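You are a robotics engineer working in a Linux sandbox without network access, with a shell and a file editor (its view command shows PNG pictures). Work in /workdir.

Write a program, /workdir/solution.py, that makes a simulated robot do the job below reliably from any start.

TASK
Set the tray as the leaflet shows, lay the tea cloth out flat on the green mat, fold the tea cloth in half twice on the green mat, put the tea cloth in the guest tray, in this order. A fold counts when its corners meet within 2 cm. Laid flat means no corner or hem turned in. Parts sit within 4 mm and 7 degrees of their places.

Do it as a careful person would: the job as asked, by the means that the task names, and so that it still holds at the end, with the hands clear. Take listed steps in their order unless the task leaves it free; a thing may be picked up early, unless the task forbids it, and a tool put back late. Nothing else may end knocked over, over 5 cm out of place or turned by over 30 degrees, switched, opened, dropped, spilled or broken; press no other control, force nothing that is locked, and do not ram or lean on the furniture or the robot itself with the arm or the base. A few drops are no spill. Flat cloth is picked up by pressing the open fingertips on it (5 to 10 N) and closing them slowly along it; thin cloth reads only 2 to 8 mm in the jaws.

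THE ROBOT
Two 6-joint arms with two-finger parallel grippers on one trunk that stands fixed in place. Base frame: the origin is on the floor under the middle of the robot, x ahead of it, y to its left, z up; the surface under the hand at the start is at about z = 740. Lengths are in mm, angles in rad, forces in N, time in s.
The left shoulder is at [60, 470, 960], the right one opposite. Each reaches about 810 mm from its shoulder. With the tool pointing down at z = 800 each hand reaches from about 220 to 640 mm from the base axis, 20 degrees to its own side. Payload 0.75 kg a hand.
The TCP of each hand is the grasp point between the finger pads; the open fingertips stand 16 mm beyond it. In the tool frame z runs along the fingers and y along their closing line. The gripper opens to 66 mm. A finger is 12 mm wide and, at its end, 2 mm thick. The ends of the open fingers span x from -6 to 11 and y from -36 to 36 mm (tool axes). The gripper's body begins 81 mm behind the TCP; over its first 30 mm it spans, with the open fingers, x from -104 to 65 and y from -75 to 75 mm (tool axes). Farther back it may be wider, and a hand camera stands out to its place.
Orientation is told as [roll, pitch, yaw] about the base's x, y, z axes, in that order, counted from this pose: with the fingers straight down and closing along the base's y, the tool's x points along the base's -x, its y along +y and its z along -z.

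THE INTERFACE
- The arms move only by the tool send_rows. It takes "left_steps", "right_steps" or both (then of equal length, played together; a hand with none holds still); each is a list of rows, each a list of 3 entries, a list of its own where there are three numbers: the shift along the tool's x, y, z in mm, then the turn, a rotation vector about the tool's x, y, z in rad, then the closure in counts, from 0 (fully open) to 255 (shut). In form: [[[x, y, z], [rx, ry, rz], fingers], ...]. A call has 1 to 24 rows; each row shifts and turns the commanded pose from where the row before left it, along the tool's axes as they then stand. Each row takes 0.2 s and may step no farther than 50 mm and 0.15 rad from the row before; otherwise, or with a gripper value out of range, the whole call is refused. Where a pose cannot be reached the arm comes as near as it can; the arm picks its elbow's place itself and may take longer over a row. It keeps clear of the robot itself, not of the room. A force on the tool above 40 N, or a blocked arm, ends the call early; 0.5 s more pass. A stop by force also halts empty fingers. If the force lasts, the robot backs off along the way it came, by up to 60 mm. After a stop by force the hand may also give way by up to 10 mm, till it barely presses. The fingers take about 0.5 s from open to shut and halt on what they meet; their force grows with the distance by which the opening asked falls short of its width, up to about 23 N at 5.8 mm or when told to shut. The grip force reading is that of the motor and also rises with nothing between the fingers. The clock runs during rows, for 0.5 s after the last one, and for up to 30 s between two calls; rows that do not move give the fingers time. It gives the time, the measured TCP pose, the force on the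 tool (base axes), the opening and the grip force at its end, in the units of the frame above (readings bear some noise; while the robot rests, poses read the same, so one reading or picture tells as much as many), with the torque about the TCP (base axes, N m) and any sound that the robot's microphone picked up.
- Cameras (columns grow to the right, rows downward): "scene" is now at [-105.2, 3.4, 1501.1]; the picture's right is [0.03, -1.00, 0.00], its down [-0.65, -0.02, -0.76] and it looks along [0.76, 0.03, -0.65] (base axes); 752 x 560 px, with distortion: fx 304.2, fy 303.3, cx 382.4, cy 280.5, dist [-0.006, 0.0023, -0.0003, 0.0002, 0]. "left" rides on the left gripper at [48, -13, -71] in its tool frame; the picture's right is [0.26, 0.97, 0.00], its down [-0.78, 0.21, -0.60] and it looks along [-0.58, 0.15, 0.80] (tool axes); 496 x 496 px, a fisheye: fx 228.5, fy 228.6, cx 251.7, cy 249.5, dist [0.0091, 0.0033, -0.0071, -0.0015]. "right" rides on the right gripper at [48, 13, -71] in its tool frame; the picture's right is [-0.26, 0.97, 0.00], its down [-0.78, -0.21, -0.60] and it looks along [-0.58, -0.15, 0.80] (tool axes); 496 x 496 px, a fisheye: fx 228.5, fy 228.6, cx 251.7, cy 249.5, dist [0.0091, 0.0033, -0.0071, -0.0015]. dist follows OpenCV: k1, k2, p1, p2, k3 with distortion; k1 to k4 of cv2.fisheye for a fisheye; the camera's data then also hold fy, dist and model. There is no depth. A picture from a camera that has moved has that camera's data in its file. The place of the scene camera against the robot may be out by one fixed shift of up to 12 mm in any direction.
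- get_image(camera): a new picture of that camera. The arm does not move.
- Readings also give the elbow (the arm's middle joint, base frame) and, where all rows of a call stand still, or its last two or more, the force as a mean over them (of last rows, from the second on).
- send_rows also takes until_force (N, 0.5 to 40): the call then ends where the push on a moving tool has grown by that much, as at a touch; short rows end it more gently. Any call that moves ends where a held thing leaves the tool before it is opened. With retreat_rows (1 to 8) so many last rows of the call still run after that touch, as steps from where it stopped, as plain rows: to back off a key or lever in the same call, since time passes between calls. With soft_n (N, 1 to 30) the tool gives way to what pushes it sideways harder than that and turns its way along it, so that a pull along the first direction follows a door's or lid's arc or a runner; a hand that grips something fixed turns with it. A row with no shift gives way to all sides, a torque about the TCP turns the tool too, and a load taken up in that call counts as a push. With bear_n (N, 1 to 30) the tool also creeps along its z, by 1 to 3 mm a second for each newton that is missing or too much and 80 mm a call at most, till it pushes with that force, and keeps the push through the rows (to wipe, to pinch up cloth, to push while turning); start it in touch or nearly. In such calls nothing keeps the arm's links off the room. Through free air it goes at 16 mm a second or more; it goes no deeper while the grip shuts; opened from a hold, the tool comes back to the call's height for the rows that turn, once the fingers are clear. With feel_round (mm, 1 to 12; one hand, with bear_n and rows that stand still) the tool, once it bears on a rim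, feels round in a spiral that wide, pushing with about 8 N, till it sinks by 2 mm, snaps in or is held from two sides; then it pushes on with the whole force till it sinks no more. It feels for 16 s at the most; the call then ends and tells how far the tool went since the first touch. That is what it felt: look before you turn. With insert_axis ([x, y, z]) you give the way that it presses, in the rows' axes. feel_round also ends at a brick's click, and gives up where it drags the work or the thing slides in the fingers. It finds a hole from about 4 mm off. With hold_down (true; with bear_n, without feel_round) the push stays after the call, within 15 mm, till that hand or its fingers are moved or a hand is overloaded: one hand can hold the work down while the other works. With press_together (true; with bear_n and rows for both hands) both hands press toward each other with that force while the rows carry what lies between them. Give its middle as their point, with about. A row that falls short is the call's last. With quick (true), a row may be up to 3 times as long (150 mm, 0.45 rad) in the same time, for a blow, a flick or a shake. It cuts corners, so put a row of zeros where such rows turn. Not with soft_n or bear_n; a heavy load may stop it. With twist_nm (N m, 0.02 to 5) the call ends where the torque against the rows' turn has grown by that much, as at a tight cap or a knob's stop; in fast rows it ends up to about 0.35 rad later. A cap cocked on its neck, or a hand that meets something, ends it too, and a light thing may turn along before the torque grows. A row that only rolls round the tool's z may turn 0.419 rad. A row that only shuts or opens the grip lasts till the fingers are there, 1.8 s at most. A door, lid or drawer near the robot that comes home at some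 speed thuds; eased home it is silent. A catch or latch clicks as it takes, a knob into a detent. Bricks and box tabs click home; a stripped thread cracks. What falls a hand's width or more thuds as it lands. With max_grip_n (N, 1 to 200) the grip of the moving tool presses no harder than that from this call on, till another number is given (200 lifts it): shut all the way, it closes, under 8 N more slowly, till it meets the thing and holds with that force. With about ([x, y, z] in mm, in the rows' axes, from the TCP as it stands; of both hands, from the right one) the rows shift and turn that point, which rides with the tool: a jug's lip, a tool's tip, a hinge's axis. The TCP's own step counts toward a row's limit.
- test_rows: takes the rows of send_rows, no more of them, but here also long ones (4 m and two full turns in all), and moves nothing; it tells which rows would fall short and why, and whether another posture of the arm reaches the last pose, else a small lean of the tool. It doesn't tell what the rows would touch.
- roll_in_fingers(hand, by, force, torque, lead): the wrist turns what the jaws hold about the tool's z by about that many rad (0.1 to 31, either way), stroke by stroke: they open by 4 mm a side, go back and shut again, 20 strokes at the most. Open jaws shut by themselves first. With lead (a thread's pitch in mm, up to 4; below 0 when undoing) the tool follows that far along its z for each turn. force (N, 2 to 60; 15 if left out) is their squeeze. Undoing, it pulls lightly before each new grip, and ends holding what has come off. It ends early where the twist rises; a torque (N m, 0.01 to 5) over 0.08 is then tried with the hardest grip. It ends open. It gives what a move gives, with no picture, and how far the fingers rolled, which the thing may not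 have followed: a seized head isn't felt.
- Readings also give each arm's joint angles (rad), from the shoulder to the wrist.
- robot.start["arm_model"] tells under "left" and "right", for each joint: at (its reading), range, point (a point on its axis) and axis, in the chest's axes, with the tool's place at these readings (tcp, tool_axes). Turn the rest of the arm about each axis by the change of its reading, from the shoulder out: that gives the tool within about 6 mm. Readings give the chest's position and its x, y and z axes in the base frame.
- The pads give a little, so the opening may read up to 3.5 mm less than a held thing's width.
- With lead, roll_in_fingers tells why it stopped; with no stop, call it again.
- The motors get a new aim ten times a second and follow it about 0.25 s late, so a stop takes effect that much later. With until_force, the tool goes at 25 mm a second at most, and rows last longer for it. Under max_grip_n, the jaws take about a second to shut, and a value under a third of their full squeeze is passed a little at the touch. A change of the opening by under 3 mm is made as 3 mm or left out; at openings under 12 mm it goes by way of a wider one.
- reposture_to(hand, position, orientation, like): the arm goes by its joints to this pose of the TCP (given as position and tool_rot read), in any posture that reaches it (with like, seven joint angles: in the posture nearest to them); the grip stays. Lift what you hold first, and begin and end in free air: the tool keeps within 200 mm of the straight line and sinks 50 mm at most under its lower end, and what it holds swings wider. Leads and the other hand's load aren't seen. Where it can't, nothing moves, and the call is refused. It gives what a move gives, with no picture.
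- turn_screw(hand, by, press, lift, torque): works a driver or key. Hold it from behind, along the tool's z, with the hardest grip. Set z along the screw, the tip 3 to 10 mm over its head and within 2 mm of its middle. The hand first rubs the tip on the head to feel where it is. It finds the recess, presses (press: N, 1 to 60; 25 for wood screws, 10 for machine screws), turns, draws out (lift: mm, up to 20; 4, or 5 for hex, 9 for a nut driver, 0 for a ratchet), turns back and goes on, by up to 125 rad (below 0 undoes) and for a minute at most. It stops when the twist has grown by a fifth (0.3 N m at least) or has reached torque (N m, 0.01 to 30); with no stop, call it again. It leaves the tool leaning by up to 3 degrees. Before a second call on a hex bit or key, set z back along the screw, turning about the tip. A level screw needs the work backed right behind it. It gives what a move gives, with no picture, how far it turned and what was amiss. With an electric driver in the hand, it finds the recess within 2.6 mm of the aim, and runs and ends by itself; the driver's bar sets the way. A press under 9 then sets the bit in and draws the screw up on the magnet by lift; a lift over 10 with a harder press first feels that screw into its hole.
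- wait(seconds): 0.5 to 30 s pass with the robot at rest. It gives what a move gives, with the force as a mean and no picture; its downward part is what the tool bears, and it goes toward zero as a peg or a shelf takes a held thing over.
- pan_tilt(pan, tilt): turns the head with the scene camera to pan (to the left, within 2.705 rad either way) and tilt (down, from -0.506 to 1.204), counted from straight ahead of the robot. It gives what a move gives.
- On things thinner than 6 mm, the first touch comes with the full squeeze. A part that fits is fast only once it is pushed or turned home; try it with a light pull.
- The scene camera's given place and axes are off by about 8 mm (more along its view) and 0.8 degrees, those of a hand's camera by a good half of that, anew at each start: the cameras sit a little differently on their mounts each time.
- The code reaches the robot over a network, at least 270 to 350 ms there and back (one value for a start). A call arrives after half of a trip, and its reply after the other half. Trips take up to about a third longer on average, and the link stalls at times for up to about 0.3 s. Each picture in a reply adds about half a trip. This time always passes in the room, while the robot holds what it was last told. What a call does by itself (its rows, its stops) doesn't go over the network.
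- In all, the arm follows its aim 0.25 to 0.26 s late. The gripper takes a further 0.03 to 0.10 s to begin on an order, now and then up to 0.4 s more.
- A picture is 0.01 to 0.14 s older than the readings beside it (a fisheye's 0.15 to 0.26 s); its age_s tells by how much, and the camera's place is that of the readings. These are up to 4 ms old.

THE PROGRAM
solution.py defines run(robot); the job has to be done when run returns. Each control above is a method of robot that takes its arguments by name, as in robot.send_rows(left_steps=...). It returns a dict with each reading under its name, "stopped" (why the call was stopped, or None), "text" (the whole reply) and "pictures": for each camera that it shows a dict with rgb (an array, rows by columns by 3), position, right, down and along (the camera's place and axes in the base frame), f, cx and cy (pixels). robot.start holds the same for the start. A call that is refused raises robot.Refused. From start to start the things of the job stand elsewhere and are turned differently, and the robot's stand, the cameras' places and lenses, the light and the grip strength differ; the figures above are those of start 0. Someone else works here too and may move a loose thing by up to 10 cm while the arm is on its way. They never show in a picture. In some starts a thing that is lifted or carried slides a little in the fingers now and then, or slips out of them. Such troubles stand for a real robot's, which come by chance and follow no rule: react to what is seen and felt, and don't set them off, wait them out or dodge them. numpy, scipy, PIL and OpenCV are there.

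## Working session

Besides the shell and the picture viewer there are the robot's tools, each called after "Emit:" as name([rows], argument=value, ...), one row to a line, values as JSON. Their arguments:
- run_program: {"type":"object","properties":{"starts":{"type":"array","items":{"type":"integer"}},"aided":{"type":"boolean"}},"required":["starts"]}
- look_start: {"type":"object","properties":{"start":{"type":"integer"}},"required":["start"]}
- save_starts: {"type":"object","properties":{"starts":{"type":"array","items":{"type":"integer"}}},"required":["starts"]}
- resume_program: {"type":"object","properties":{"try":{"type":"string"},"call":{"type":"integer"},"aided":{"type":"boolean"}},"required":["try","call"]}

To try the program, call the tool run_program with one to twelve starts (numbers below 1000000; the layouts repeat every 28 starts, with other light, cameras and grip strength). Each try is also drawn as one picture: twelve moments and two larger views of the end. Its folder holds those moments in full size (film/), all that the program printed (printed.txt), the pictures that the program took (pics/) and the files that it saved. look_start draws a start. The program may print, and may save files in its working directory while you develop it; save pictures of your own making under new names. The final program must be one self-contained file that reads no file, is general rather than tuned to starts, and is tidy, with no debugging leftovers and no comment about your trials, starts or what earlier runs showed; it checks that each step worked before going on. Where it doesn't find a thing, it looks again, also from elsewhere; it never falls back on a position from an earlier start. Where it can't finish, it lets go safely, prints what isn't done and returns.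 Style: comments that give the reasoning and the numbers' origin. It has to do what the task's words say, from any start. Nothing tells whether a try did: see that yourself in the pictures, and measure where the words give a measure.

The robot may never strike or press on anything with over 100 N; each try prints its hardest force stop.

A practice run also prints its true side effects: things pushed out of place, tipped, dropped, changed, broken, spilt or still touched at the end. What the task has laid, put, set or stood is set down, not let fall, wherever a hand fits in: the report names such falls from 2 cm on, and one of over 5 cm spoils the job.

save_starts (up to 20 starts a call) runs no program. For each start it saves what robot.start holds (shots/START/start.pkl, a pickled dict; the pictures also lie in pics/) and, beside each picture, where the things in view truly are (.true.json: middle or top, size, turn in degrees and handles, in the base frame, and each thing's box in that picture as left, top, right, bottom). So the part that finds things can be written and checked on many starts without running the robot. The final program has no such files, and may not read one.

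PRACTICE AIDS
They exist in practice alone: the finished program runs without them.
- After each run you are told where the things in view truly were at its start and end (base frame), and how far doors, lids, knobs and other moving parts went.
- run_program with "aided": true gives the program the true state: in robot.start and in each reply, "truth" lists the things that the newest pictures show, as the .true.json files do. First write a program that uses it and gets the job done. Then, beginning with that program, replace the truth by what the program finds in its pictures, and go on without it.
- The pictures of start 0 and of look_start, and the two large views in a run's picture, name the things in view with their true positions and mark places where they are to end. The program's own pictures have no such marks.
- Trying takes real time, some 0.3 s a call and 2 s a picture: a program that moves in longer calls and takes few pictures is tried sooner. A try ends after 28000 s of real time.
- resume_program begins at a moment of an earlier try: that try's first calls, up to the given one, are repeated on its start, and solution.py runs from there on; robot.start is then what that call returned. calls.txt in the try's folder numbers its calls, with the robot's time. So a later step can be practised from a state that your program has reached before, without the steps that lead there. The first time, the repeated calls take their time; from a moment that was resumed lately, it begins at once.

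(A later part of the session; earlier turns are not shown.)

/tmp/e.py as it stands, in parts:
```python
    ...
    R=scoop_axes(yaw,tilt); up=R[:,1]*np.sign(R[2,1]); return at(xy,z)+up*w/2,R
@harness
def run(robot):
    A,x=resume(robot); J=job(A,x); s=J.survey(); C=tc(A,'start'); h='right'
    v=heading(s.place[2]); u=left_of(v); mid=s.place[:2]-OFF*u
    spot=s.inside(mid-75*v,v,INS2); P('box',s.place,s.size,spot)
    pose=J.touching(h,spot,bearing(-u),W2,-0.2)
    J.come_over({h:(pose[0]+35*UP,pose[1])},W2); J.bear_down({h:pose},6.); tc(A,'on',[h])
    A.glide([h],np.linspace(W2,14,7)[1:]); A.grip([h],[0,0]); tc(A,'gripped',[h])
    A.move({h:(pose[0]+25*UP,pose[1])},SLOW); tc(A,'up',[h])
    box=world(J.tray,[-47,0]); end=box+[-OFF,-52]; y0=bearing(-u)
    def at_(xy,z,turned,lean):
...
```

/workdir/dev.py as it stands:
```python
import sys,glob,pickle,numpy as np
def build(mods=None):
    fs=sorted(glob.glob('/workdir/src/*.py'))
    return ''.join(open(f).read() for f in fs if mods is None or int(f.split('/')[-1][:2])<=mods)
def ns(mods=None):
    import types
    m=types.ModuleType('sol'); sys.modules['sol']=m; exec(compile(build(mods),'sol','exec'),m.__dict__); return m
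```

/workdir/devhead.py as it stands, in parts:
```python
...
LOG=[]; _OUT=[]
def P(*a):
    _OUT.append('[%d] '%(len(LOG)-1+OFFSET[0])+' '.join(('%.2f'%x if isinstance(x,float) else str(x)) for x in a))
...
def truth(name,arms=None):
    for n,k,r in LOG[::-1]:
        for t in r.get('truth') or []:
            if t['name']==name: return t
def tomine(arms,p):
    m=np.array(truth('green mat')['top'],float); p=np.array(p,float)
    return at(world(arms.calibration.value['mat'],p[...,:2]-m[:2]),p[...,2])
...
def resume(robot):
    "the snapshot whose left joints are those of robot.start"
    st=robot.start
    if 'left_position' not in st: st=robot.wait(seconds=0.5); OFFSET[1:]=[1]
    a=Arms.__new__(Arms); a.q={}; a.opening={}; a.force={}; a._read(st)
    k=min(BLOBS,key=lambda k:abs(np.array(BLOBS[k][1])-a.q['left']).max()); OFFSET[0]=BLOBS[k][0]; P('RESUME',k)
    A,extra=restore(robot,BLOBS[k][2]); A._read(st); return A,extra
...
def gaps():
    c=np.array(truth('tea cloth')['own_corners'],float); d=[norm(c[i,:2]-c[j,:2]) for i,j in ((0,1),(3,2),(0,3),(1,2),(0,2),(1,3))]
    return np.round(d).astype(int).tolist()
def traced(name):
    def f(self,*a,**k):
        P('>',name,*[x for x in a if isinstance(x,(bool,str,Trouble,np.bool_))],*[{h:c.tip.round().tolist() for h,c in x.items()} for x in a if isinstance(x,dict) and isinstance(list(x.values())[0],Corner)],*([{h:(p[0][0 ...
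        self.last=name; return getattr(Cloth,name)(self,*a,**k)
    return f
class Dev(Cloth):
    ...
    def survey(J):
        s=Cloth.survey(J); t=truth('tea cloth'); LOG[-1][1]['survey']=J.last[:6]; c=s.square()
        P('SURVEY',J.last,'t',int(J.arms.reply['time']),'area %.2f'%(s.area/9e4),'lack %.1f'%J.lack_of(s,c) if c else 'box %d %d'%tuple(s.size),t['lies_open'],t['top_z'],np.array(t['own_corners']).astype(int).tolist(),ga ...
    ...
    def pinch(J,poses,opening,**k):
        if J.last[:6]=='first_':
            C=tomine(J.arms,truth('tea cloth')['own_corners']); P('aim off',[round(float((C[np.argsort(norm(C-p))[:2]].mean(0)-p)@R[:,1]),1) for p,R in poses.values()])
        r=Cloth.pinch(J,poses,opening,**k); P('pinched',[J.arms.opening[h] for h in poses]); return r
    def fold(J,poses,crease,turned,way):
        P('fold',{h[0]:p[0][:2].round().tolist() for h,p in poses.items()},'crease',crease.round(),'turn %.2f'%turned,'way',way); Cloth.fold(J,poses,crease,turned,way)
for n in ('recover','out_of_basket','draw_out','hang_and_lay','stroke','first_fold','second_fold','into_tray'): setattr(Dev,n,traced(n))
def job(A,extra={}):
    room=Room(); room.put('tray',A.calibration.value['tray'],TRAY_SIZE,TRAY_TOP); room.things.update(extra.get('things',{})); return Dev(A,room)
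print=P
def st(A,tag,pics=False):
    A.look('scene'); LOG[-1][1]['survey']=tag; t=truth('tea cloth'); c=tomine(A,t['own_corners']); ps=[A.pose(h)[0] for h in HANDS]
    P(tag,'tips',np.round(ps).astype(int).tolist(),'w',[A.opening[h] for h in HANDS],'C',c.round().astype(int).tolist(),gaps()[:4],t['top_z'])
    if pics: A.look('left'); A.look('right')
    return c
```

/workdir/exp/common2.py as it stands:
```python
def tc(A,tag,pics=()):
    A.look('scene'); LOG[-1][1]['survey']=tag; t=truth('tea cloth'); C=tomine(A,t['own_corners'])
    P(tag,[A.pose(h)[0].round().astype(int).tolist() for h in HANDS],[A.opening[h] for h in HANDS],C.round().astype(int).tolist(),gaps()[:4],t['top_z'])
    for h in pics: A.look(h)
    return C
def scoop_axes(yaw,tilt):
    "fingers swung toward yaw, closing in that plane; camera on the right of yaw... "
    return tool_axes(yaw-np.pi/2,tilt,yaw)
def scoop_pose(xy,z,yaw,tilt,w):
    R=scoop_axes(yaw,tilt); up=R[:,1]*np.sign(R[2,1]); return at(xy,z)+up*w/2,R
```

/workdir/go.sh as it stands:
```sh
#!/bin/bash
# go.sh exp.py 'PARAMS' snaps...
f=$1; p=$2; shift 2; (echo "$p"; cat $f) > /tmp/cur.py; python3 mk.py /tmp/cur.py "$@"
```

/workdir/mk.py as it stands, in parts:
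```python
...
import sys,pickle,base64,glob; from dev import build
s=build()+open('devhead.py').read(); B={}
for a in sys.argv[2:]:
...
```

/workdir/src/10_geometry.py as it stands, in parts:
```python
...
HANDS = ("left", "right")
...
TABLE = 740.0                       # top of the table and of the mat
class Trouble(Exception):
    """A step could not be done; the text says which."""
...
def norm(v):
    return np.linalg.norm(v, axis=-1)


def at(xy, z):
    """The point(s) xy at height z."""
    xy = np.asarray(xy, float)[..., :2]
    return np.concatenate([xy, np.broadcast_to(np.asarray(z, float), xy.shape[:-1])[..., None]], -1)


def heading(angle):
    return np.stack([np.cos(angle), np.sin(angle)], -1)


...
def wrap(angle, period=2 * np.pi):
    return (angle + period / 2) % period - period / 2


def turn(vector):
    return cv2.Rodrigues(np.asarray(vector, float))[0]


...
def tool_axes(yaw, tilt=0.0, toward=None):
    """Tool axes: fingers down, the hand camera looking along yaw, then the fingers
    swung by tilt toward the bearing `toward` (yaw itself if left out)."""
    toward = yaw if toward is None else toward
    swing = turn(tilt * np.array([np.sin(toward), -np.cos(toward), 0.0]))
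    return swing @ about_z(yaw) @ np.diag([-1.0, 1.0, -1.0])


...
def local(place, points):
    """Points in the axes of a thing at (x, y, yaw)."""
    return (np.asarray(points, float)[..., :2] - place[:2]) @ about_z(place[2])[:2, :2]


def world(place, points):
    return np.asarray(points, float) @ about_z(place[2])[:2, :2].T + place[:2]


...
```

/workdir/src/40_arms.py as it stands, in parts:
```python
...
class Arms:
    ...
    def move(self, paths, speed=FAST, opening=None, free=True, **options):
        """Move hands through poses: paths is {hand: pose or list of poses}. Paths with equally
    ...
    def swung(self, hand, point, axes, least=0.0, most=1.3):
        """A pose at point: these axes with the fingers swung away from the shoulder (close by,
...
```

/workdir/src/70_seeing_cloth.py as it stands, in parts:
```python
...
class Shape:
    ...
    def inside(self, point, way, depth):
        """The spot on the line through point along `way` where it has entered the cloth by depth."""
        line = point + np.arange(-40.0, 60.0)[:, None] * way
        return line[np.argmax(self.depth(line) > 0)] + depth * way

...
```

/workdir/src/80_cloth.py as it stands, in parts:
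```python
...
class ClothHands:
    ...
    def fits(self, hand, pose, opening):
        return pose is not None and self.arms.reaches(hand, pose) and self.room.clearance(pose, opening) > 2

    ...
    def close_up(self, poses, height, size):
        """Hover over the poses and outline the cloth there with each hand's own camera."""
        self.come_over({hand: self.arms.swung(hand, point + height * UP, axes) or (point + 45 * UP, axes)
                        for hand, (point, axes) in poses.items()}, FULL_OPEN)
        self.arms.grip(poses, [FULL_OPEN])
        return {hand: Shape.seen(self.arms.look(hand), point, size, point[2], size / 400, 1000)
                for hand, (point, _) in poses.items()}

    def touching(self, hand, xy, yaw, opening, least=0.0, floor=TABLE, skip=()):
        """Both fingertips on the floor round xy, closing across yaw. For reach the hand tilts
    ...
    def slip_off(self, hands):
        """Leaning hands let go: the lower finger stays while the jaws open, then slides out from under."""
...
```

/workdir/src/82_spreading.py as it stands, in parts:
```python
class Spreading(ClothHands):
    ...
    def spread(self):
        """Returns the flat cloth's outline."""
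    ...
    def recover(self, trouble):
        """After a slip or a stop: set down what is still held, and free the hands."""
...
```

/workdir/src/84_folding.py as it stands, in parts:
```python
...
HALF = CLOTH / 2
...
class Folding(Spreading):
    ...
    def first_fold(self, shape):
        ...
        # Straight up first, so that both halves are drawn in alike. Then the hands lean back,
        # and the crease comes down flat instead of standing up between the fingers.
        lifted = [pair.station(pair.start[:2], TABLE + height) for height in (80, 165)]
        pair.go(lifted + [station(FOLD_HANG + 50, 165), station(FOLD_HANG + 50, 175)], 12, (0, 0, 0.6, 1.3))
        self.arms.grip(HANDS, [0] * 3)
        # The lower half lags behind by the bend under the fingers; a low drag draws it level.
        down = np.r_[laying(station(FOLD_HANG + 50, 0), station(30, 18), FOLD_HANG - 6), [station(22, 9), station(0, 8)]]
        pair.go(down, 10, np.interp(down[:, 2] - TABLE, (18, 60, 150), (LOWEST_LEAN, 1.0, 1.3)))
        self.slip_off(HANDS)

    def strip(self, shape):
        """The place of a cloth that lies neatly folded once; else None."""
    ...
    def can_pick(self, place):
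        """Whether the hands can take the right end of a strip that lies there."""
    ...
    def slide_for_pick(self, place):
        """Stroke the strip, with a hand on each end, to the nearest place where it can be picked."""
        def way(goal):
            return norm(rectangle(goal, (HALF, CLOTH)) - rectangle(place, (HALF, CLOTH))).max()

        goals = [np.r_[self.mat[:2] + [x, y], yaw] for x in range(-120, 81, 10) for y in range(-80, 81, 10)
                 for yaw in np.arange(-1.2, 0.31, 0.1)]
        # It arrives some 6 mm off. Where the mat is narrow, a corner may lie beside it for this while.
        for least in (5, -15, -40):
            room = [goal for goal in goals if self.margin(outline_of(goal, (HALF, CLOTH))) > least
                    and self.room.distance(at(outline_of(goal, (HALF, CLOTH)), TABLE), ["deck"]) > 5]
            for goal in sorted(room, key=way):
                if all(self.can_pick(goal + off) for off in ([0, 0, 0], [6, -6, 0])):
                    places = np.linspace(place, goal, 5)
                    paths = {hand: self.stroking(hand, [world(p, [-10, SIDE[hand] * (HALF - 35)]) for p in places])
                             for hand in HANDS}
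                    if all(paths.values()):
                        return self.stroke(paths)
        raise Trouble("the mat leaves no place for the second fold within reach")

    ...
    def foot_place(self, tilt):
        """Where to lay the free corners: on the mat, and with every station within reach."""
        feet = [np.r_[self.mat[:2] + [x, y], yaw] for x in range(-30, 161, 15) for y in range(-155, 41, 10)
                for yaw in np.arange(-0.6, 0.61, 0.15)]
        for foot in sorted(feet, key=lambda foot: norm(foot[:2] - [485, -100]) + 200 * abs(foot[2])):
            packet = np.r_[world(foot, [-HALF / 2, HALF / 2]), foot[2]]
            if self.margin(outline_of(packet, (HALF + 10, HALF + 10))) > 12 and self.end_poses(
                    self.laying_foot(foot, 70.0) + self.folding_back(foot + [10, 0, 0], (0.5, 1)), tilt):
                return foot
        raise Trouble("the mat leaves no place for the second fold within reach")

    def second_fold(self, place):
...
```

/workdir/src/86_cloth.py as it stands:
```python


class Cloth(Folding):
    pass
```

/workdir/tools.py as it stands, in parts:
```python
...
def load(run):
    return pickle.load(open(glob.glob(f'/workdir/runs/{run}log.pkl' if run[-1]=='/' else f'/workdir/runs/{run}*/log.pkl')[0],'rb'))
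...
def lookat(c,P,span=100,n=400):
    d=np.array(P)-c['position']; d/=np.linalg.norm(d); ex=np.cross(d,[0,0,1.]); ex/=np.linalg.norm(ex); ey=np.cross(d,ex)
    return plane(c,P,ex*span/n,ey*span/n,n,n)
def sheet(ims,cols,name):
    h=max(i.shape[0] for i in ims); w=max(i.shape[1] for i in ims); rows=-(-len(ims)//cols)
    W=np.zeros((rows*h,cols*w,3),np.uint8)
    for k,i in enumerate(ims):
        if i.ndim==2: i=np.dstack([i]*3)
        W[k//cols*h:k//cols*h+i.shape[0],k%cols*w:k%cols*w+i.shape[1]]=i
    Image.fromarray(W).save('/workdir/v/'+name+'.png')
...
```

```bash
cd /workdir; python3 - <<'EOF'
f='src/84_folding.py'; s=open(f).read()
s=s.replace("for yaw in np.arange(-1.2, 0.31, 0.1)]","for yaw in np.arange(-1.6, 0.31, 0.1)]")
s=s.replace("for yaw in np.arange(-0.6, 0.61, 0.15)]","for yaw in np.arange(-1.2, 0.61, 0.15)]")
s=s.replace("        self.slip_off(HANDS)\n        return corners\n","        self.slip_off(HANDS)\n        return foot\n")
open(f,'w').write(s)
open('src/86_cloth.py','w').write('''

# ------------------------------------------------- the cloth from start to end

COMPARTMENT = np.array([-47.0, 0.0])    # its middle in the tray's axes
COMPARTMENT_SIZE = 190.0
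TRAY_FLOOR = TABLE + 6.0
PACKET_GRIP = 52.0


class Cloth(Folding):

    def packet(self, shape, yaw):
        """The place of a cloth that lies neatly folded twice, turned by about yaw; else None."""
        place = np.r_[shape.place[:2], yaw + wrap(shape.place[2] - yaw, np.pi / 2)]
        self.measured = shape.size, shape.area / HALF ** 2
        return place if (abs(shape.size - 157) < 20).all() and shape.area > 0.85 * HALF ** 2 else None

    def in_tray(self, shape):
        return (abs(local(self.tray, shape.outline) - COMPARTMENT) < COMPARTMENT_SIZE / 2 + 4).all()

    def into_tray(self, place):
        """Pinch the middle of the first crease, which closes all four layers, and draw the packet
        into the tray with that side ahead."""
        arms, out, yaw = self.arms, heading(place[2]), place[2] - np.pi / 2
        middle = world(place, [-HALF / 2, 0])
        pose = self.touching("right", middle + 16 * out, yaw, PACKET_GRIP, -0.2)
        near = pose and self.close_up({"right": pose}, 70.0, 180.0)["right"]
        pose = near and self.touching("right", near.inside(middle, out, 16), yaw, PACKET_GRIP, -0.2)
        if not pose:
            raise Trouble("there is no room to pinch the folded cloth")
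        if self.pinch({"right": pose}, PACKET_GRIP, 25.0) or arms.opening["right"] < 2:
            raise Trouble("the folded cloth could not be pinched")
        start, box = pose[0][:2], np.r_[world(self.tray, COMPARTMENT), self.tray[2]]
        turned = wrap(box[2] - yaw - 1) + 1

        def station(xy, height, share, lean):
            axes = turn(at(lean * heading(box[2]), 0.0)) @ tool_axes(yaw + share * turned, -0.2 * (1 - share))
            pose = arms.swung("right", at(xy, TABLE + height), axes)
            if not self.fits("right", pose, 14.0):
                raise Trouble("the way into the tray is not free")
            return pose

        before = world(box, [0, 140])
        arms.move({"right": [station(start + share * (before - start), height, turning, lean)
                             for share, height, turning, lean in CARRY]
                   + [station(world(box, [0, y]), height, 1, lean) for y, height, lean in STOW]}, 10)
        self.slip_off(["right"])
        return box[2] + np.pi / 2

    def fold_and_stow(self):
        """Each round looks at the cloth and takes the next step. A fold that has gone awry is
        opened again by laying the cloth out anew."""
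        folds, yaw = 0, 0.0
        for _ in range(ROUNDS):
            try:
                shape = self.survey()
                packet = self.packet(shape, yaw) if folds == 2 else None
                strip = self.strip(shape) if folds else None
                if packet is not None and self.in_tray(shape):
                    return
                if packet is not None:
                    yaw = self.into_tray(packet)
                elif strip is None:
                    folds = 0
                    shape = self.spread()
                    folds = 1
                    self.first_fold(shape)
                elif self.can_pick(strip):
                    yaw = self.second_fold(strip)[2]
                    folds = 2
                else:
                    self.slide_for_pick(strip)
            except Trouble as trouble:
                self.recover(trouble)
        raise Trouble("the tea cloth is not folded and in the tray")


ROUNDS = 16
CARRY = ((0.3, 35, 0.4, 0.0), (0.65, 45, 0.8, 0.2), (1.0, 55, 1.0, 0.45))
STOW = ((60, 60, 0.6), (-10, 45, 0.72), (-52, 24, 0.72))
''')
s=open('devhead.py').read()
s=s[:s.index("    def fold(J,poses")]+'''    def strip(J,shape):
        J.measured=None; r=Cloth.strip(J,shape); P('strip',r,J.measured); return r
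    def packet(J,shape,yaw):
        J.measured=None; r=Cloth.packet(J,shape,yaw); P('packet',r,J.measured); return r
    def pick_end(J,place):
        r=Cloth.pick_end(J,place); C=st(J.arms,'picked'); p,R=J.arms.pose('right'); h=np.argsort(norm(C-p))[:2]; P('tilt',r,'in hand',((C[h]-p)@R).round().tolist()); return r
    def see_foot(J,goal):
        r=Cloth.see_foot(J,goal); LOG[-1][1]['survey']='foot'; C=tomine(J.arms,truth('tea cloth')['own_corners']); P('foot goal',goal,'seen',r,'%.2f'%r[2],'true',C.round().astype(int).tolist(),gaps()[:4]); return r
    def see_corners(J,view,foot):
        r=Cloth.see_corners(view,foot); LOG[-1][1]['survey']='corners'; C=tomine(J.arms,truth('tea cloth')['own_corners']); P('corners seen',r.round().tolist(),'true',C.round().astype(int).tolist(),gaps()[:4]); return r
for n in ('recover','out_of_basket','draw_out','hang_and_lay','stroke','first_fold','second_fold','into_tray'): setattr(Dev,n,traced(n))
'''+s[s.index("def job(A"):]
s=s.replace("(p[1][0]-p[0][0])[:2]","(p[-1][0]-p[0][0])[:2]")
open('devhead.py','w').write(s)
open('exp/e60.py','w').write('''
@harness
def run(robot):
    A,x=resume(robot); J=job(A,x); s=J.survey(); place=J.strip(s)
    for _ in range(2):
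        if J.can_pick(place): break
        J.slide_for_pick(place); place=J.strip(J.survey())
    foot=J.second_fold(place); s=J.survey(); p=J.packet(s,foot[2]); 
    yaw=J.into_tray(p); s=J.survey(); J.packet(s,yaw); P(J.in_tray(s),local(J.tray,s.place)-COMPARTMENT)
''')
EOF
cat mk.py; (cat exp/common2.py exp/e60.py) > /tmp/e.py; ./go.sh /tmp/e.py '' 072_start22:148
```

```text
"mk.py exp.py [run_dir:call ...]: dev build; snapshots are keyed by the robot's time and left position"
import sys,pickle,base64,glob; from dev import build
s=build()+open('devhead.py').read(); B={}
for a in sys.argv[2:]:
    d,c=a.split(':'); c=int(c); sn=pickle.load(open(f'runs/{d}/snap.pkl','rb'))
    B[a]=(c,pickle.loads(sn[c])[0]['q']['left'].tolist(),base64.b64encode(sn[c]))
s+='BLOBS=%r\n'%B
s+=open(sys.argv[1]).read(); compile(s,'s','exec'); open('solution.py','w').write(s)
```

Emit:
resume_program(try="072_start22", call=148, aided=true)

```text
start 22: the program ran to its end; ended at 443 s after 37 calls; force stops 0; side effects: none; picture: runs/082_start22/film.png
truly, at the start (base frame, mm): drip bowl middle [605.0, 271.0, 755.0], turned -81.0 degrees; tea mug middle [740.0, 322.0, 777.0], turned 99.0 degrees; tea infuser middle [618.0, 445.0, 764.0], turned -53.0 degrees; mug lid middle [527.0, 377.0, 754.0], turned 92.0 degrees; tea cloth middle [361.0, 362.0, 760.0], its own corners [[282.0, 439.0, 750.0], [296.0, 270.0, 749.0], [430.0, 276.0, 745.0], [437.0, 454.0, 745.0]], 32% lying open; green mat top [465.0, 30.0, 740.0], turned -90.0 degrees; tray top [413.0, -300.0, 746.0], turned -90.0 degrees; bamboo basket middle [363.0, 362.0, 755.0], turned -88.0 degrees
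truly, at the end (base frame, mm): drip bowl middle [605.0, 271.0, 755.0], turned -81.0 degrees; tea mug middle [740.0, 322.0, 777.0], turned 99.0 degrees; tea infuser middle [618.0, 445.0, 764.0], turned -53.0 degrees; mug lid middle [527.0, 377.0, 754.0], turned 92.0 degrees; tea cloth middle [383.0, -38.0, 746.0], its own corners [[455.0, -114.0, 741.0], [434.0, -109.0, 749.0], [465.0, -94.0, 743.0], [460.0, -105.0, 743.0]], 28% lying open; green mat top [465.0, 30.0, 740.0], turned -90.0 degrees; tray top [413.0, -300.0, 746.0], turned -90.0 degrees; guest tray middle [460.0, -300.0, 748.0], turned 180.0 degrees; bamboo basket middle [363.0, 360.0, 755.0], turned -88.0 degrees
```

```bash
cd /workdir; cat runs/082*/out.txt
```

```text
[148] RESUME 072_start22:148
[150] SURVEY in t 347 area 0.48 box 158 311 0.52 756.00 [[471, -144, 743], [471, -136, 748], [473, 157, 742], [470, 157, 741]] [8, 3, 301, 293, 301, 293]
[150] SNAP
[150] strip [405.2  10.4   0. ] (array([146.8, 151.3]), array([297.6, 298.3]))
[150] > second_fold
[156] press ('l', 'x -3.9 y 1.4 z 3.0 roll 0.1 tilt 28 F 4 up -2')
[166] picked tips [[362, -107, 840], [429, -122, 748]] w [10.1, 2.9] C [[458, -144, 758], [444, -137, 766], [476, 138, 742], [473, 138, 741]] [16, 3, 282, 277] 849.00
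[166] tilt 0.48 in hand [[-15.0, 2.0, -23.0], [-29.0, -9.0, -22.0]]
[173] foot goal [ 480.2 -104.6   -0. ] seen [ 459.9 -113.7    0. ] 0.03 true [[467, 38, 896], [450, 45, 902], [465, -104, 743], [458, -116, 745]] [18, 14, 154, 150]
[176] corners seen [[462.0, -94.0], [457.0, -106.0]] true [[457, -61, 856], [443, -51, 864], [465, -94, 744], [459, -105, 745]] [17, 13, 44, 48]
[182] SURVEY second_fold t 435 area 0.25 box 160 161 0.28 771.00 [[455, -114, 741], [434, -109, 749], [465, -94, 743], [460, -105, 743]] [22, 12, 10, 34, 22, 26]
[182] SNAP
[182] packet [390.8 -41.3   0. ] (array([160.2, 161.9]), 1.0037635980949062)
[182] > into_tray
[185] Traceback (most recent call last):
  File "solution.py", line 1874, in go
    try: f(Rec(robot))
         ~^^^^^^^^^^^^
  File "solution.py", line 1952, in run
    yaw=J.into_tray(p); s=J.survey(); J.packet(s,yaw); P(J.in_tray(s),local(J.tray,s.place)-COMPARTMENT)
  File "solution.py", line 1897, in f
    self.last=name; return getattr(Cloth,name)(self,*a,**k)
                           ~~~~~~~~~~~~~~~~~~~^^^^^^^^^^^^^
  File "solution.py", line 1789, in into_tray
    if self.pinch({"right": pose}, PACKET_GRIP, 25.0) or arms.opening["right"] < 2:
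       ~~~~~~~~~~^^^^^^^^^^^^^^^^^^^^^^^^^^^^^^^^^^^^
TypeError: Dev.pinch() takes 3 positional arguments but 4 were given

[185] real 205.24
```

```bash
cd /workdir; cat zoom.py; cat full.py; grep -h "in hand\|lift \|shut\|under\|two \|gripped\|start " runs/07[0-9]*/out.txt | cut -c1-200 | head -60
```

```text
"zoom.py run tags centre span: scene zooms at tags, hand zooms at tag*"
import sys; from tools import *
L=load(sys.argv[1]); tags=sys.argv[2].split(','); ims=[]; tag=None
for i,(n,k,r) in enumerate(L):
    if n!='get_image': tag=None; continue
    tag=k.get('survey',tag); cam=k['camera']
    if cam=='scene': m=[t for t in r['truth'] if t['name']=='tea cloth'][0]['centre']
    if (cam=='scene' and tag in tags) or (cam!='scene' and (str(tag)+cam[0] in tags)):
        im=r['pictures'][cam]['rgb'][:360,68:428] if cam!='scene' else lookat(r['pictures'][cam],m,span=float(sys.argv[3]),n=360)
        im=(255*(im/255.)**.65).astype(np.uint8).copy(); cv2.putText(im,'%d %s %s'%(i,cam[0],tag),(5,20),0,.55,(255,255,0),1); ims.append(im)
sheet(ims,min(5,len(ims)),'a')
"full.py run tagcam,...: whole pictures with the true corners"
import sys; from tools import *
import dev
S=dev.ns(); ims=[]
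for spec in sys.argv[1:]:
    run,tags=spec.split(':'); tags=tags.split(','); V,c,S=views(run,S); L=load(run); tag=None; m=None
    for i,(n,k,r) in enumerate(L):
        if n!='get_image': tag=None; continue
        tag=k.get('survey',tag); v=V[i]
        if 'green mat' in v.truth: m=v.truth['green mat']['top'][:2]
        if 'tea cloth' in v.truth: T=v.truth['tea cloth']
        if str(tag)+v.name[0] in tags:
            im=(255*(np.clip(v.image,0,255)/255.)**.65).astype(np.uint8).copy(); C=np.array(T['own_corners'],float); C[:,:2]=S.world(c.value['mat'],C[:,:2]-m); px=v.project(C)
            if v.name=='scene':
                o=np.clip(px.mean(0).astype(int)-83,0,None); im=cv2.resize(im[o[1]:o[1]+165,o[0]:o[0]+165],None,fx=3,fy=3,interpolation=cv2.INTER_CUBIC); px=(px-o)*3+1
            for j,p in enumerate(px): cv2.circle(im,tuple(int(a) for a in p),4,[(255,0,0),(255,255,0),(0,255,255),(255,0,255)][j],1)
            cv2.putText(im,'%s %d %s %s'%(run,i,v.name[0],tag),(5,20),0,.55,(255,255,0),1); ims.append(im)
sheet(ims,min(4,len(ims)),'a')
[142] start [[290, 641, 985], [292, -640, 987]] [31.9, 32.6] [[443, -126, 742], [446, -119, 747], [444, 172, 742], [439, 172, 741]] [8, 5, 298, 291] 756.00
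[149] gripped [[305, -115, 745], [289, -639, 987]] [1.8, 32.6] [[430, -134, 742], [433, -127, 746], [445, 167, 742], [440, 166, 741]] [8, 5, 300, 294] 756.00
[153] lift [[326, -110, 818], [403, -161, 767]] [1.8, 40.5] [[428, -141, 741], [430, -135, 744], [440, 160, 742], [435, 160, 741]] [6, 5, 301, 295] 827.00
    A.move({'right':[scoop_pose(O+a*e+d*n,TABLE+z,bearing(u),TILT,W) for a,d,z in ((45,-25,2),(45,DEPTH,2),(D,DEPTH,4))]},SLOW); C=tc(A,'under',['right'])
[142] start [[291, 641, 985], [290, -640, 987]] [31.9, 32.6] [[443, -126, 742], [446, -119, 747], [444, 172, 742], [439, 172, 741]] [8, 5, 298, 291] 756.00
[149] gripped [[303, -115, 746], [289, -639, 987]] [1.8, 32.6] [[428, -134, 742], [430, -128, 746], [445, 166, 742], [441, 165, 741]] [6, 4, 299, 294] 756.00
[153] lift [[327, -103, 834], [402, -159, 766]] [1.8, 40.5] [[418, -144, 741], [419, -138, 744], [443, 158, 742], [438, 157, 741]] [6, 5, 302, 297] 842.00
[156] under [[327, -102, 835], [400, -100, 757]] [1.8, 40.5] [[431, -136, 752], [431, -131, 756], [443, 157, 742], [438, 157, 741]] [5, 5, 293, 288] 844.00
[160] shut [[328, -102, 837], [398, -112, 747]] [1.8, 3.1] [[421, -140, 756], [426, -123, 772], [444, 146, 742], [439, 145, 741]] [18, 5, 286, 270] 846.00
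[162] in hand [[-22.4 -15.2 -25.3]
[189] in hand [[-22.8  -3.6 -30.1]
[151] start [[291, 641, 988], [290, -640, 985]] [14.3, 14.1] [[471, -144, 743], [471, -136, 748], [473, 157, 742], [470, 157, 741]] [8, 3, 301, 293] 756.00
[159] gripped [[334, -129, 745], [291, -641, 988]] [4.8, 14.1] [[461, -149, 743], [460, -142, 747], [474, 151, 742], [471, 151, 741]] [7, 3, 300, 293] 756.00
[163] lift [[356, -118, 834], [432, -189, 766]] [1.8, 40.3] [[449, -161, 741], [450, -153, 745], [471, 140, 742], [469, 140, 741]] [8, 2, 302, 294] 844.00
[166] under [[357, -118, 835], [435, -117, 761]] [1.8, 39.4] [[465, -119, 760], [466, -120, 769], [471, 139, 742], [469, 140, 741]] [1, 2, 259, 259] 846.00
[170] shut [[357, -118, 838], [432, -122, 753]] [1.8, 11.2] [[465, -120, 762], [460, -116, 775], [471, 139, 742], [469, 139, 741]] [6, 2, 259, 255] 848.00
[172] in hand [[-32.8   8.1  -5. ]
[191] in hand [[-28.5  -8.7  -4.8]
[163] start [[329, -102, 838], [398, -112, 748]] [1.8, 3.1] [[422, -140, 756], [426, -123, 772], [444, 146, 742], [439, 145, 741]] [17, 5, 286, 270] 846.00
[211] start [[291, 641, 988], [290, -641, 989]] [23.8, 24.4] [[469, -84, 743], [469, -82, 755], [478, -77, 744], [456, -86, 743]] [2, 24, 13, 10] 767.00
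[162] start [[291, 639, 984], [291, -639, 982]] [13.9, 14.3] [[456, -147, 744], [453, -125, 746], [452, 166, 741], [469, 154, 741]] [22, 21, 301, 291] 754.00
[168] gripped [[319, -128, 746], [292, -640, 983]] [1.8, 14.3] [[444, -154, 744], [445, -131, 746], [454, 159, 741], [470, 146, 741]] [23, 21, 301, 290] 754.00
[172] lift [[341, -102, 835], [409, -170, 783]] [1.8, 40.3] [[432, -156, 742], [435, -133, 744], [454, 157, 741], [470, 144, 741]] [23, 21, 302, 291] 843.00
[175] under [[342, -101, 836], [418, -103, 758]] [1.8, 40.3] [[445, -150, 760], [445, -128, 752], [454, 157, 741], [470, 144, 741]] [22, 21, 295, 285] 844.00
[179] shut [[344, -100, 838], [413, -114, 747]] [1.8, 2.6] [[445, -141, 770], [439, -118, 768], [456, 146, 741], [471, 131, 741]] [24, 21, 273, 265] 846.00
[181] in hand [[-32.0, -4.0, -34.0], [-26.0, 12.0, -17.0]]
[192] in hand [[-24.0, -4.0, -37.0], [-24.0, 6.0, -22.0]]
[202] two [[292, 640, 986], [287, -638, 985]] [23.8, 23.5] [[494, -100, 742], [493, -79, 749], [485, -75, 742], [486, -75, 744]] [21, 1, 26, 9] 763.00
```

```bash
cd /workdir; python3 - <<'EOF'
import pickle
L=pickle.load(open('runs/082_start22/log.pkl','rb'))
for i,(n,k,r) in enumerate(L): print(i+148,n,{a:(len(b) if isinstance(b,list) else b) for a,b in (k or {}).items()},r.get('time'),r.get('left_grip_width'),r.get('right_grip_width'))
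EOF
```

```text
148 start {} 345.9 14.3 14.1
149 send_rows {'left_steps': 1, 'right_steps': 1} 347.2 14.3 14.1
150 get_image {'camera': 'scene', 'survey': 'in'} None None None
151 send_rows {'left_steps': 14} 351.8 65.6 14.1
152 send_rows {'left_steps': 13} 355.3 65.6 14.1
153 send_rows {'left_steps': 1} 356.3 65.6 14.1
154 get_image {'camera': 'left'} None None None
155 send_rows {'left_steps': 4} 358.7 40.7 14.1
156 send_rows {'left_steps': 6} 360.8 40.5 14.1
157 send_rows {'left_steps': 5} 362.7 12.1 14.1
158 send_rows {'left_steps': 2} 364.2 10.3 14.1
159 send_rows {'right_steps': 19} 368.9 10.3 44.0
160 send_rows {'left_steps': 17} 373.3 10.1 44.0
161 send_rows {'right_steps': 1} 374.4 10.1 44.0
162 get_image {'camera': 'right'} None None None
163 send_rows {'right_steps': 17} 379.2 10.1 44.0
164 send_rows {'right_steps': 6} 381.9 10.1 10.1
165 send_rows {'right_steps': 2} 388.1 10.1 2.9
166 get_image {'camera': 'scene', 'survey': 'picked'} None None None
167 send_rows {'left_steps': 16, 'right_steps': 16} 393.2 10.3 2.6
168 send_rows {'left_steps': 15, 'right_steps': 15} 397.1 10.3 2.6
169 send_rows {'left_steps': 11, 'right_steps': 11} 400.4 10.3 2.6
170 send_rows {'left_steps': 4, 'right_steps': 4} 402.1 10.3 2.6
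171 send_rows {'left_steps': 15, 'right_steps': 15} 406.0 10.3 2.6
172 send_rows {'left_steps': 14, 'right_steps': 14} 409.9 10.3 2.6
173 get_image {'camera': 'scene', 'survey': 'foot'} None None None
174 send_rows {'left_steps': 21, 'right_steps': 21} 415.6 10.3 2.6
175 send_rows {'left_steps': 1, 'right_steps': 1} 416.7 10.3 2.6
176 get_image {'camera': 'right', 'survey': 'corners'} None None None
177 send_rows {'left_steps': 22, 'right_steps': 22} 422.6 10.3 2.9
178 send_rows {'left_steps': 2, 'right_steps': 2} 424.4 13.9 13.9
179 send_rows {'left_steps': 1, 'right_steps': 1} 425.5 13.9 13.9
180 send_rows {'left_steps': 16, 'right_steps': 16} 429.7 13.9 13.6
181 send_rows {'left_steps': 24, 'right_steps': 24} 435.4 13.9 13.6
182 get_image {'camera': 'scene', 'survey': 'second'} None None None
183 send_rows {'right_steps': 22} 441.5 13.9 65.8
184 send_rows {'right_steps': 1} 442.6 13.9 65.8
185 get_image {'camera': 'right'} None None None
```

```bash
cd /workdir; cat tools.py; python3 - <<'EOF' 2>&1
from tools import *
L=load('082_start22'); ims=[]
def g(im): return (255*(im/255.)**.65).astype(np.uint8).copy()
for i in (154,162,176,185):
    n,k,r=L[i-148]; ims.append(g(r['pictures'][k['camera']]['rgb']))
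for i in (150,166,173,182):
    n,k,r=L[i-148]; m=[t for t in r['truth'] if t['name']=='tea cloth'][0]['centre']; ims.append(g(lookat(r['pictures']['scene'],m,span=420,n=496)))
sheet(ims,4,'a')
EOF
```

```text
import numpy as np, cv2, pickle, glob, json
from PIL import Image
def load(run):
    return pickle.load(open(glob.glob(f'/workdir/runs/{run}log.pkl' if run[-1]=='/' else f'/workdir/runs/{run}*/log.pkl')[0],'rb'))
def project(c,P):
    P=np.asarray(P,float)-c['position']
    x,y,z=P@c['right'],P@c['down'],P@c['along']; k=c['dist']
    if c['model']=='fisheye':
        r=np.hypot(x,y)+1e-9; t=np.arctan2(r,z); t2=t*t
        s=t*(1+t2*(k[0]+t2*(k[1]+t2*(k[2]+t2*k[3]))))/r; u,v=x*s,y*s
    else:
        a,b=x/z,y/z; r2=a*a+b*b; s=1+r2*(k[0]+r2*(k[1]+r2*k[4]))
        u=a*s+2*k[2]*a*b+k[3]*(r2+2*a*a); v=b*s+k[2]*(r2+2*b*b)+2*k[3]*a*b
    return np.stack([c['cx']+c['f']*u,c['cy']+c['fy']*v],-1)
def plane(c,o,ex,ey,w,h,interp=cv2.INTER_CUBIC):
    i,j=np.meshgrid(np.arange(w)-w/2,np.arange(h)-h/2)
    uv=project(c,np.array(o)+i[...,None]*np.array(ex)+j[...,None]*np.array(ey)).astype(np.float32)
    return cv2.remap(c['rgb'],uv[...,0],uv[...,1],interp)
def lookat(c,P,span=100,n=400):
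    d=np.array(P)-c['position']; d/=np.linalg.norm(d); ex=np.cross(d,[0,0,1.]); ex/=np.linalg.norm(ex); ey=np.cross(d,ex)
    return plane(c,P,ex*span/n,ey*span/n,n,n)
def sheet(ims,cols,name):
    h=max(i.shape[0] for i in ims); w=max(i.shape[1] for i in ims); rows=-(-len(ims)//cols)
    W=np.zeros((rows*h,cols*w,3),np.uint8)
    for k,i in enumerate(ims):
        if i.ndim==2: i=np.dstack([i]*3)
        W[k//cols*h:k//cols*h+i.shape[0],k%cols*w:k%cols*w+i.shape[1]]=i
    Image.fromarray(W).save('/workdir/v/'+name+'.png')
def pics(run,cams=None,first=0,cols=4,name='a',scale=1.0,gamma=1.0):
    L=load(run); ims=[]; idx=[]
    for i,(n,k,r) in enumerate(L):
        if i>=first and n=='get_image' and (cams is None or k['camera'] in cams):
            im=r['pictures'][k['camera']]['rgb']
            if k['camera']=='scene': im=im[32:528,128:624]
            im=(255*(im/255.)**gamma).astype(np.uint8)
            im=cv2.resize(im,None,fx=scale,fy=scale,interpolation=cv2.INTER_AREA); cv2.putText(im,str(i),(5,20),0,.6,(255,255,0),2); ims.append(im); idx.append(i)
    sheet(ims,cols,name); return idx
def views(run,S=None,call=None):
    "calibrated Views of a run: {index:View}, calibration"
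    import dev
    S=S or dev.ns(); d=glob.glob(f'/workdir/runs/{run}'+'*'*(run[-1]!='/'))[0]; sn=pickle.load(open(d+'/snap.pkl','rb'))
    v=pickle.loads(sn[call or max(sn)])[1]; c=S.Calibration(v['mat'],v['tray']); c.value=v; out={}; op={'left':66,'right':66}
    for i,(n,k,r) in enumerate(load(run)):
        for h in op: op[h]=r.get(h+'_grip_width',op[h])
        if n=='get_image':
            w=S.View(k['camera'],r['pictures'][k['camera']]); w.opening=op.get(k['camera']); w.truth={t['name']:t for t in r.get('truth') or []}; out[i]=c.place(w)
    gain=pickle.loads(sn[call or max(sn)])[2].get('gain')
    if gain:
        for w in out.values(): w.image*=gain[w.name]
    else:
        for n in ('scene','left','right'):
            vs=[w for w in out.values() if w.name==n]
            if vs: c.balance(vs)
    return out,c,S
def up(im,g=.8): return (255*(np.clip(im,0,255)/255.)**g).astype(np.uint8)[::-1,::-1].copy()
def plans(run,size=160,scale=.4,cols=4,z=742,first=0,marks=True,cams=('left','right')):
    V,c,S=views(run); L=load(run); ims=[]; C=None
    for i,v in V.items():
        t=v.truth
        if 'green mat' in t: m=t['green mat']['top'][:2]
        if i<first or 'centre' not in L[i][1]: continue
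        sz=L[i][1].get('size',size); sc=scale*sz/size
        p=S.Plan(v,L[i][1]['centre'],sz,z,sc); im=up(p.image,.7); n=im.shape[0]-1
        if marks and 'tea cloth' in t:
            C=np.array(t['tea cloth']['own_corners']); C[:,:2]=S.world(c.value['mat'],C[:,:2]-m)
            for k,q in enumerate(C):
                w=v.on_plane(v.project(q),z); r,cc=(w[:2]-p.origin)/sc; cv2.circle(im,(int(n-cc),int(n-r)),4,[(255,0,0),(255,255,0),(0,255,255),(255,0,255)][k],1)
        cv2.putText(im,str(i),(5,20),0,.6,(255,255,0),2); ims.append(im)
    sheet(ims,cols,'a')
def sides(run,cols=6,first=0,span=130,n=300):
    V,c,S=views(run); L=load(run); ims=[]
    for i,v in V.items():
        if i<first or 'point' not in L[i][1]: continue
        Pp=np.array(L[i][1]['point'],float); d=S.unit(Pp-v.position); ex=S.unit(np.cross(d,[0,0,1.])); ey=np.cross(d,ex)
        g=(np.mgrid[:n,:n]-n/2)*span/n
        im=up(v.colours(Pp+g[1][...,None]*ex+g[0][...,None]*ey),.6)[::-1,::-1].copy()
        cv2.putText(im,str(i)+' '+L[i][1].get('tag',''),(5,20),0,.5,(255,255,0),1); ims.append(im)
    sheet(ims,cols,'a')
def shot(s,S):
    "balanced scene View of a saved start, its truth, mat, tray"
    st=pickle.load(open(f'/workdir/shots/{s}/start.pkl','rb')); v=S.View('scene',st['pictures']['scene'])
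    T=json.load(open(glob.glob(f'/workdir/shots/{s}/pics/*scene.true.json')[0])); T=T if isinstance(T,list) else T['things']
    t={x['name']:x for x in T}; m=np.r_[t['green mat']['top'][:2],0.]; c=S.Calibration(m,m-[5,330,0]); c.balance([v]); return v,t,c
```

View /workdir/v/a.png

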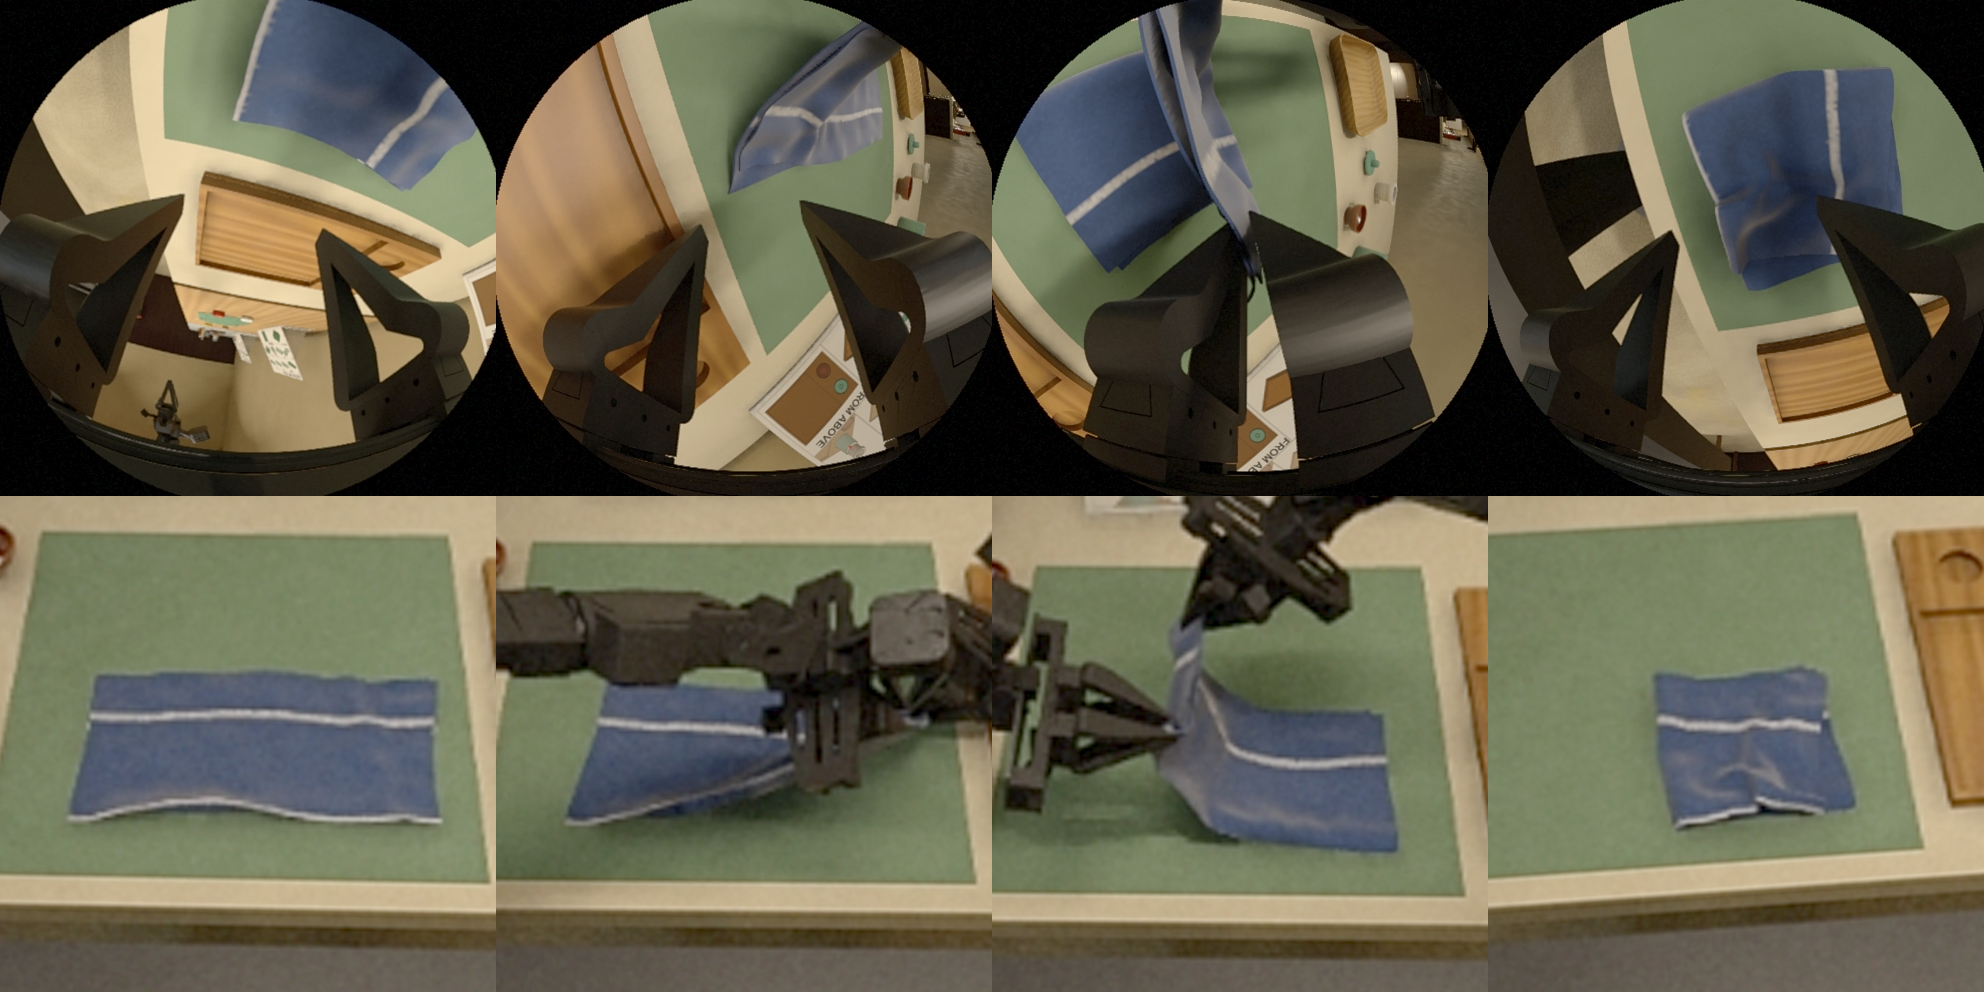

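```bash
cd /workdir; cat > tr.py <<'EOF'
"tr.py run [offset]: true corners in every reply that has them"
import sys; from tools import *
L=load(sys.argv[1]); o=int(sys.argv[2]) if len(sys.argv)>2 else 0; last=None
for i,(n,k,r) in enumerate(L):
    for t in r.get('truth') or []:
        if t['name']=='tea cloth' and t['own_corners']!=last:
            last=t['own_corners']; c=np.array(last); print(i+o,n,(k or {}).get('camera',''),c.astype(int).tolist(),[int(np.linalg.norm((c[a]-c[b])[:2])) for a,b in ((0,1),(3,2),(0,3),(1,2))])
EOF
python3 tr.py 082_start22 148
```

```text
148 start  [[471, -144, 743], [471, -136, 748], [473, 157, 742], [470, 157, 741]] [8, 3, 301, 293]
156 send_rows  [[473, -144, 743], [472, -136, 747], [473, 157, 742], [470, 157, 741]] [8, 3, 301, 293]
157 send_rows  [[461, -151, 743], [460, -144, 747], [474, 149, 742], [471, 149, 741]] [7, 3, 300, 293]
158 send_rows  [[460, -152, 743], [459, -145, 747], [474, 149, 742], [471, 149, 741]] [7, 3, 301, 294]
160 send_rows  [[448, -154, 741], [435, -144, 747], [474, 147, 742], [472, 147, 741]] [16, 2, 301, 293]
163 send_rows  [[461, -150, 752], [447, -142, 761], [474, 146, 742], [472, 147, 741]] [16, 2, 297, 289]
164 send_rows  [[460, -135, 768], [445, -139, 764], [475, 145, 742], [472, 145, 741]] [15, 3, 280, 285]
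165 send_rows  [[458, -145, 758], [444, -137, 766], [476, 138, 742], [473, 138, 741]] [16, 3, 283, 276]
166 get_image scene [[458, -144, 758], [444, -137, 766], [476, 138, 742], [473, 138, 741]] [15, 3, 282, 276]
167 send_rows  [[493, -143, 897], [476, -137, 901], [477, 79, 742], [475, 79, 741]] [18, 2, 222, 216]
168 send_rows  [[491, -111, 1052], [474, -104, 1057], [496, -65, 772], [487, -76, 768]] [18, 14, 35, 44]
169 send_rows  [[413, -219, 1045], [397, -212, 1051], [408, -173, 764], [398, -190, 761]] [17, 19, 32, 40]
170 send_rows  [[413, -219, 1045], [397, -212, 1051], [405, -178, 764], [395, -193, 760]] [17, 18, 31, 34]
171 send_rows  [[471, -83, 981], [455, -76, 987], [464, -132, 744], [456, -152, 743]] [17, 21, 70, 56]
172 send_rows  [[467, 38, 896], [450, 45, 902], [465, -104, 743], [458, -116, 745]] [18, 13, 154, 149]
174 send_rows  [[457, -60, 855], [443, -51, 864], [465, -94, 744], [459, -105, 745]] [16, 12, 45, 48]
175 send_rows  [[457, -61, 856], [443, -51, 864], [465, -94, 744], [459, -105, 745]] [17, 12, 44, 48]
177 send_rows  [[456, -92, 765], [443, -81, 775], [465, -94, 744], [459, -105, 748]] [17, 12, 13, 25]
178 send_rows  [[458, -89, 762], [440, -83, 775], [465, -94, 744], [460, -105, 745]] [18, 12, 16, 27]
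179 send_rows  [[459, -89, 763], [440, -82, 776], [465, -94, 744], [460, -105, 745]] [20, 12, 16, 27]
180 send_rows  [[455, -114, 741], [434, -109, 749], [465, -94, 743], [460, -105, 743]] [21, 12, 10, 34]
```

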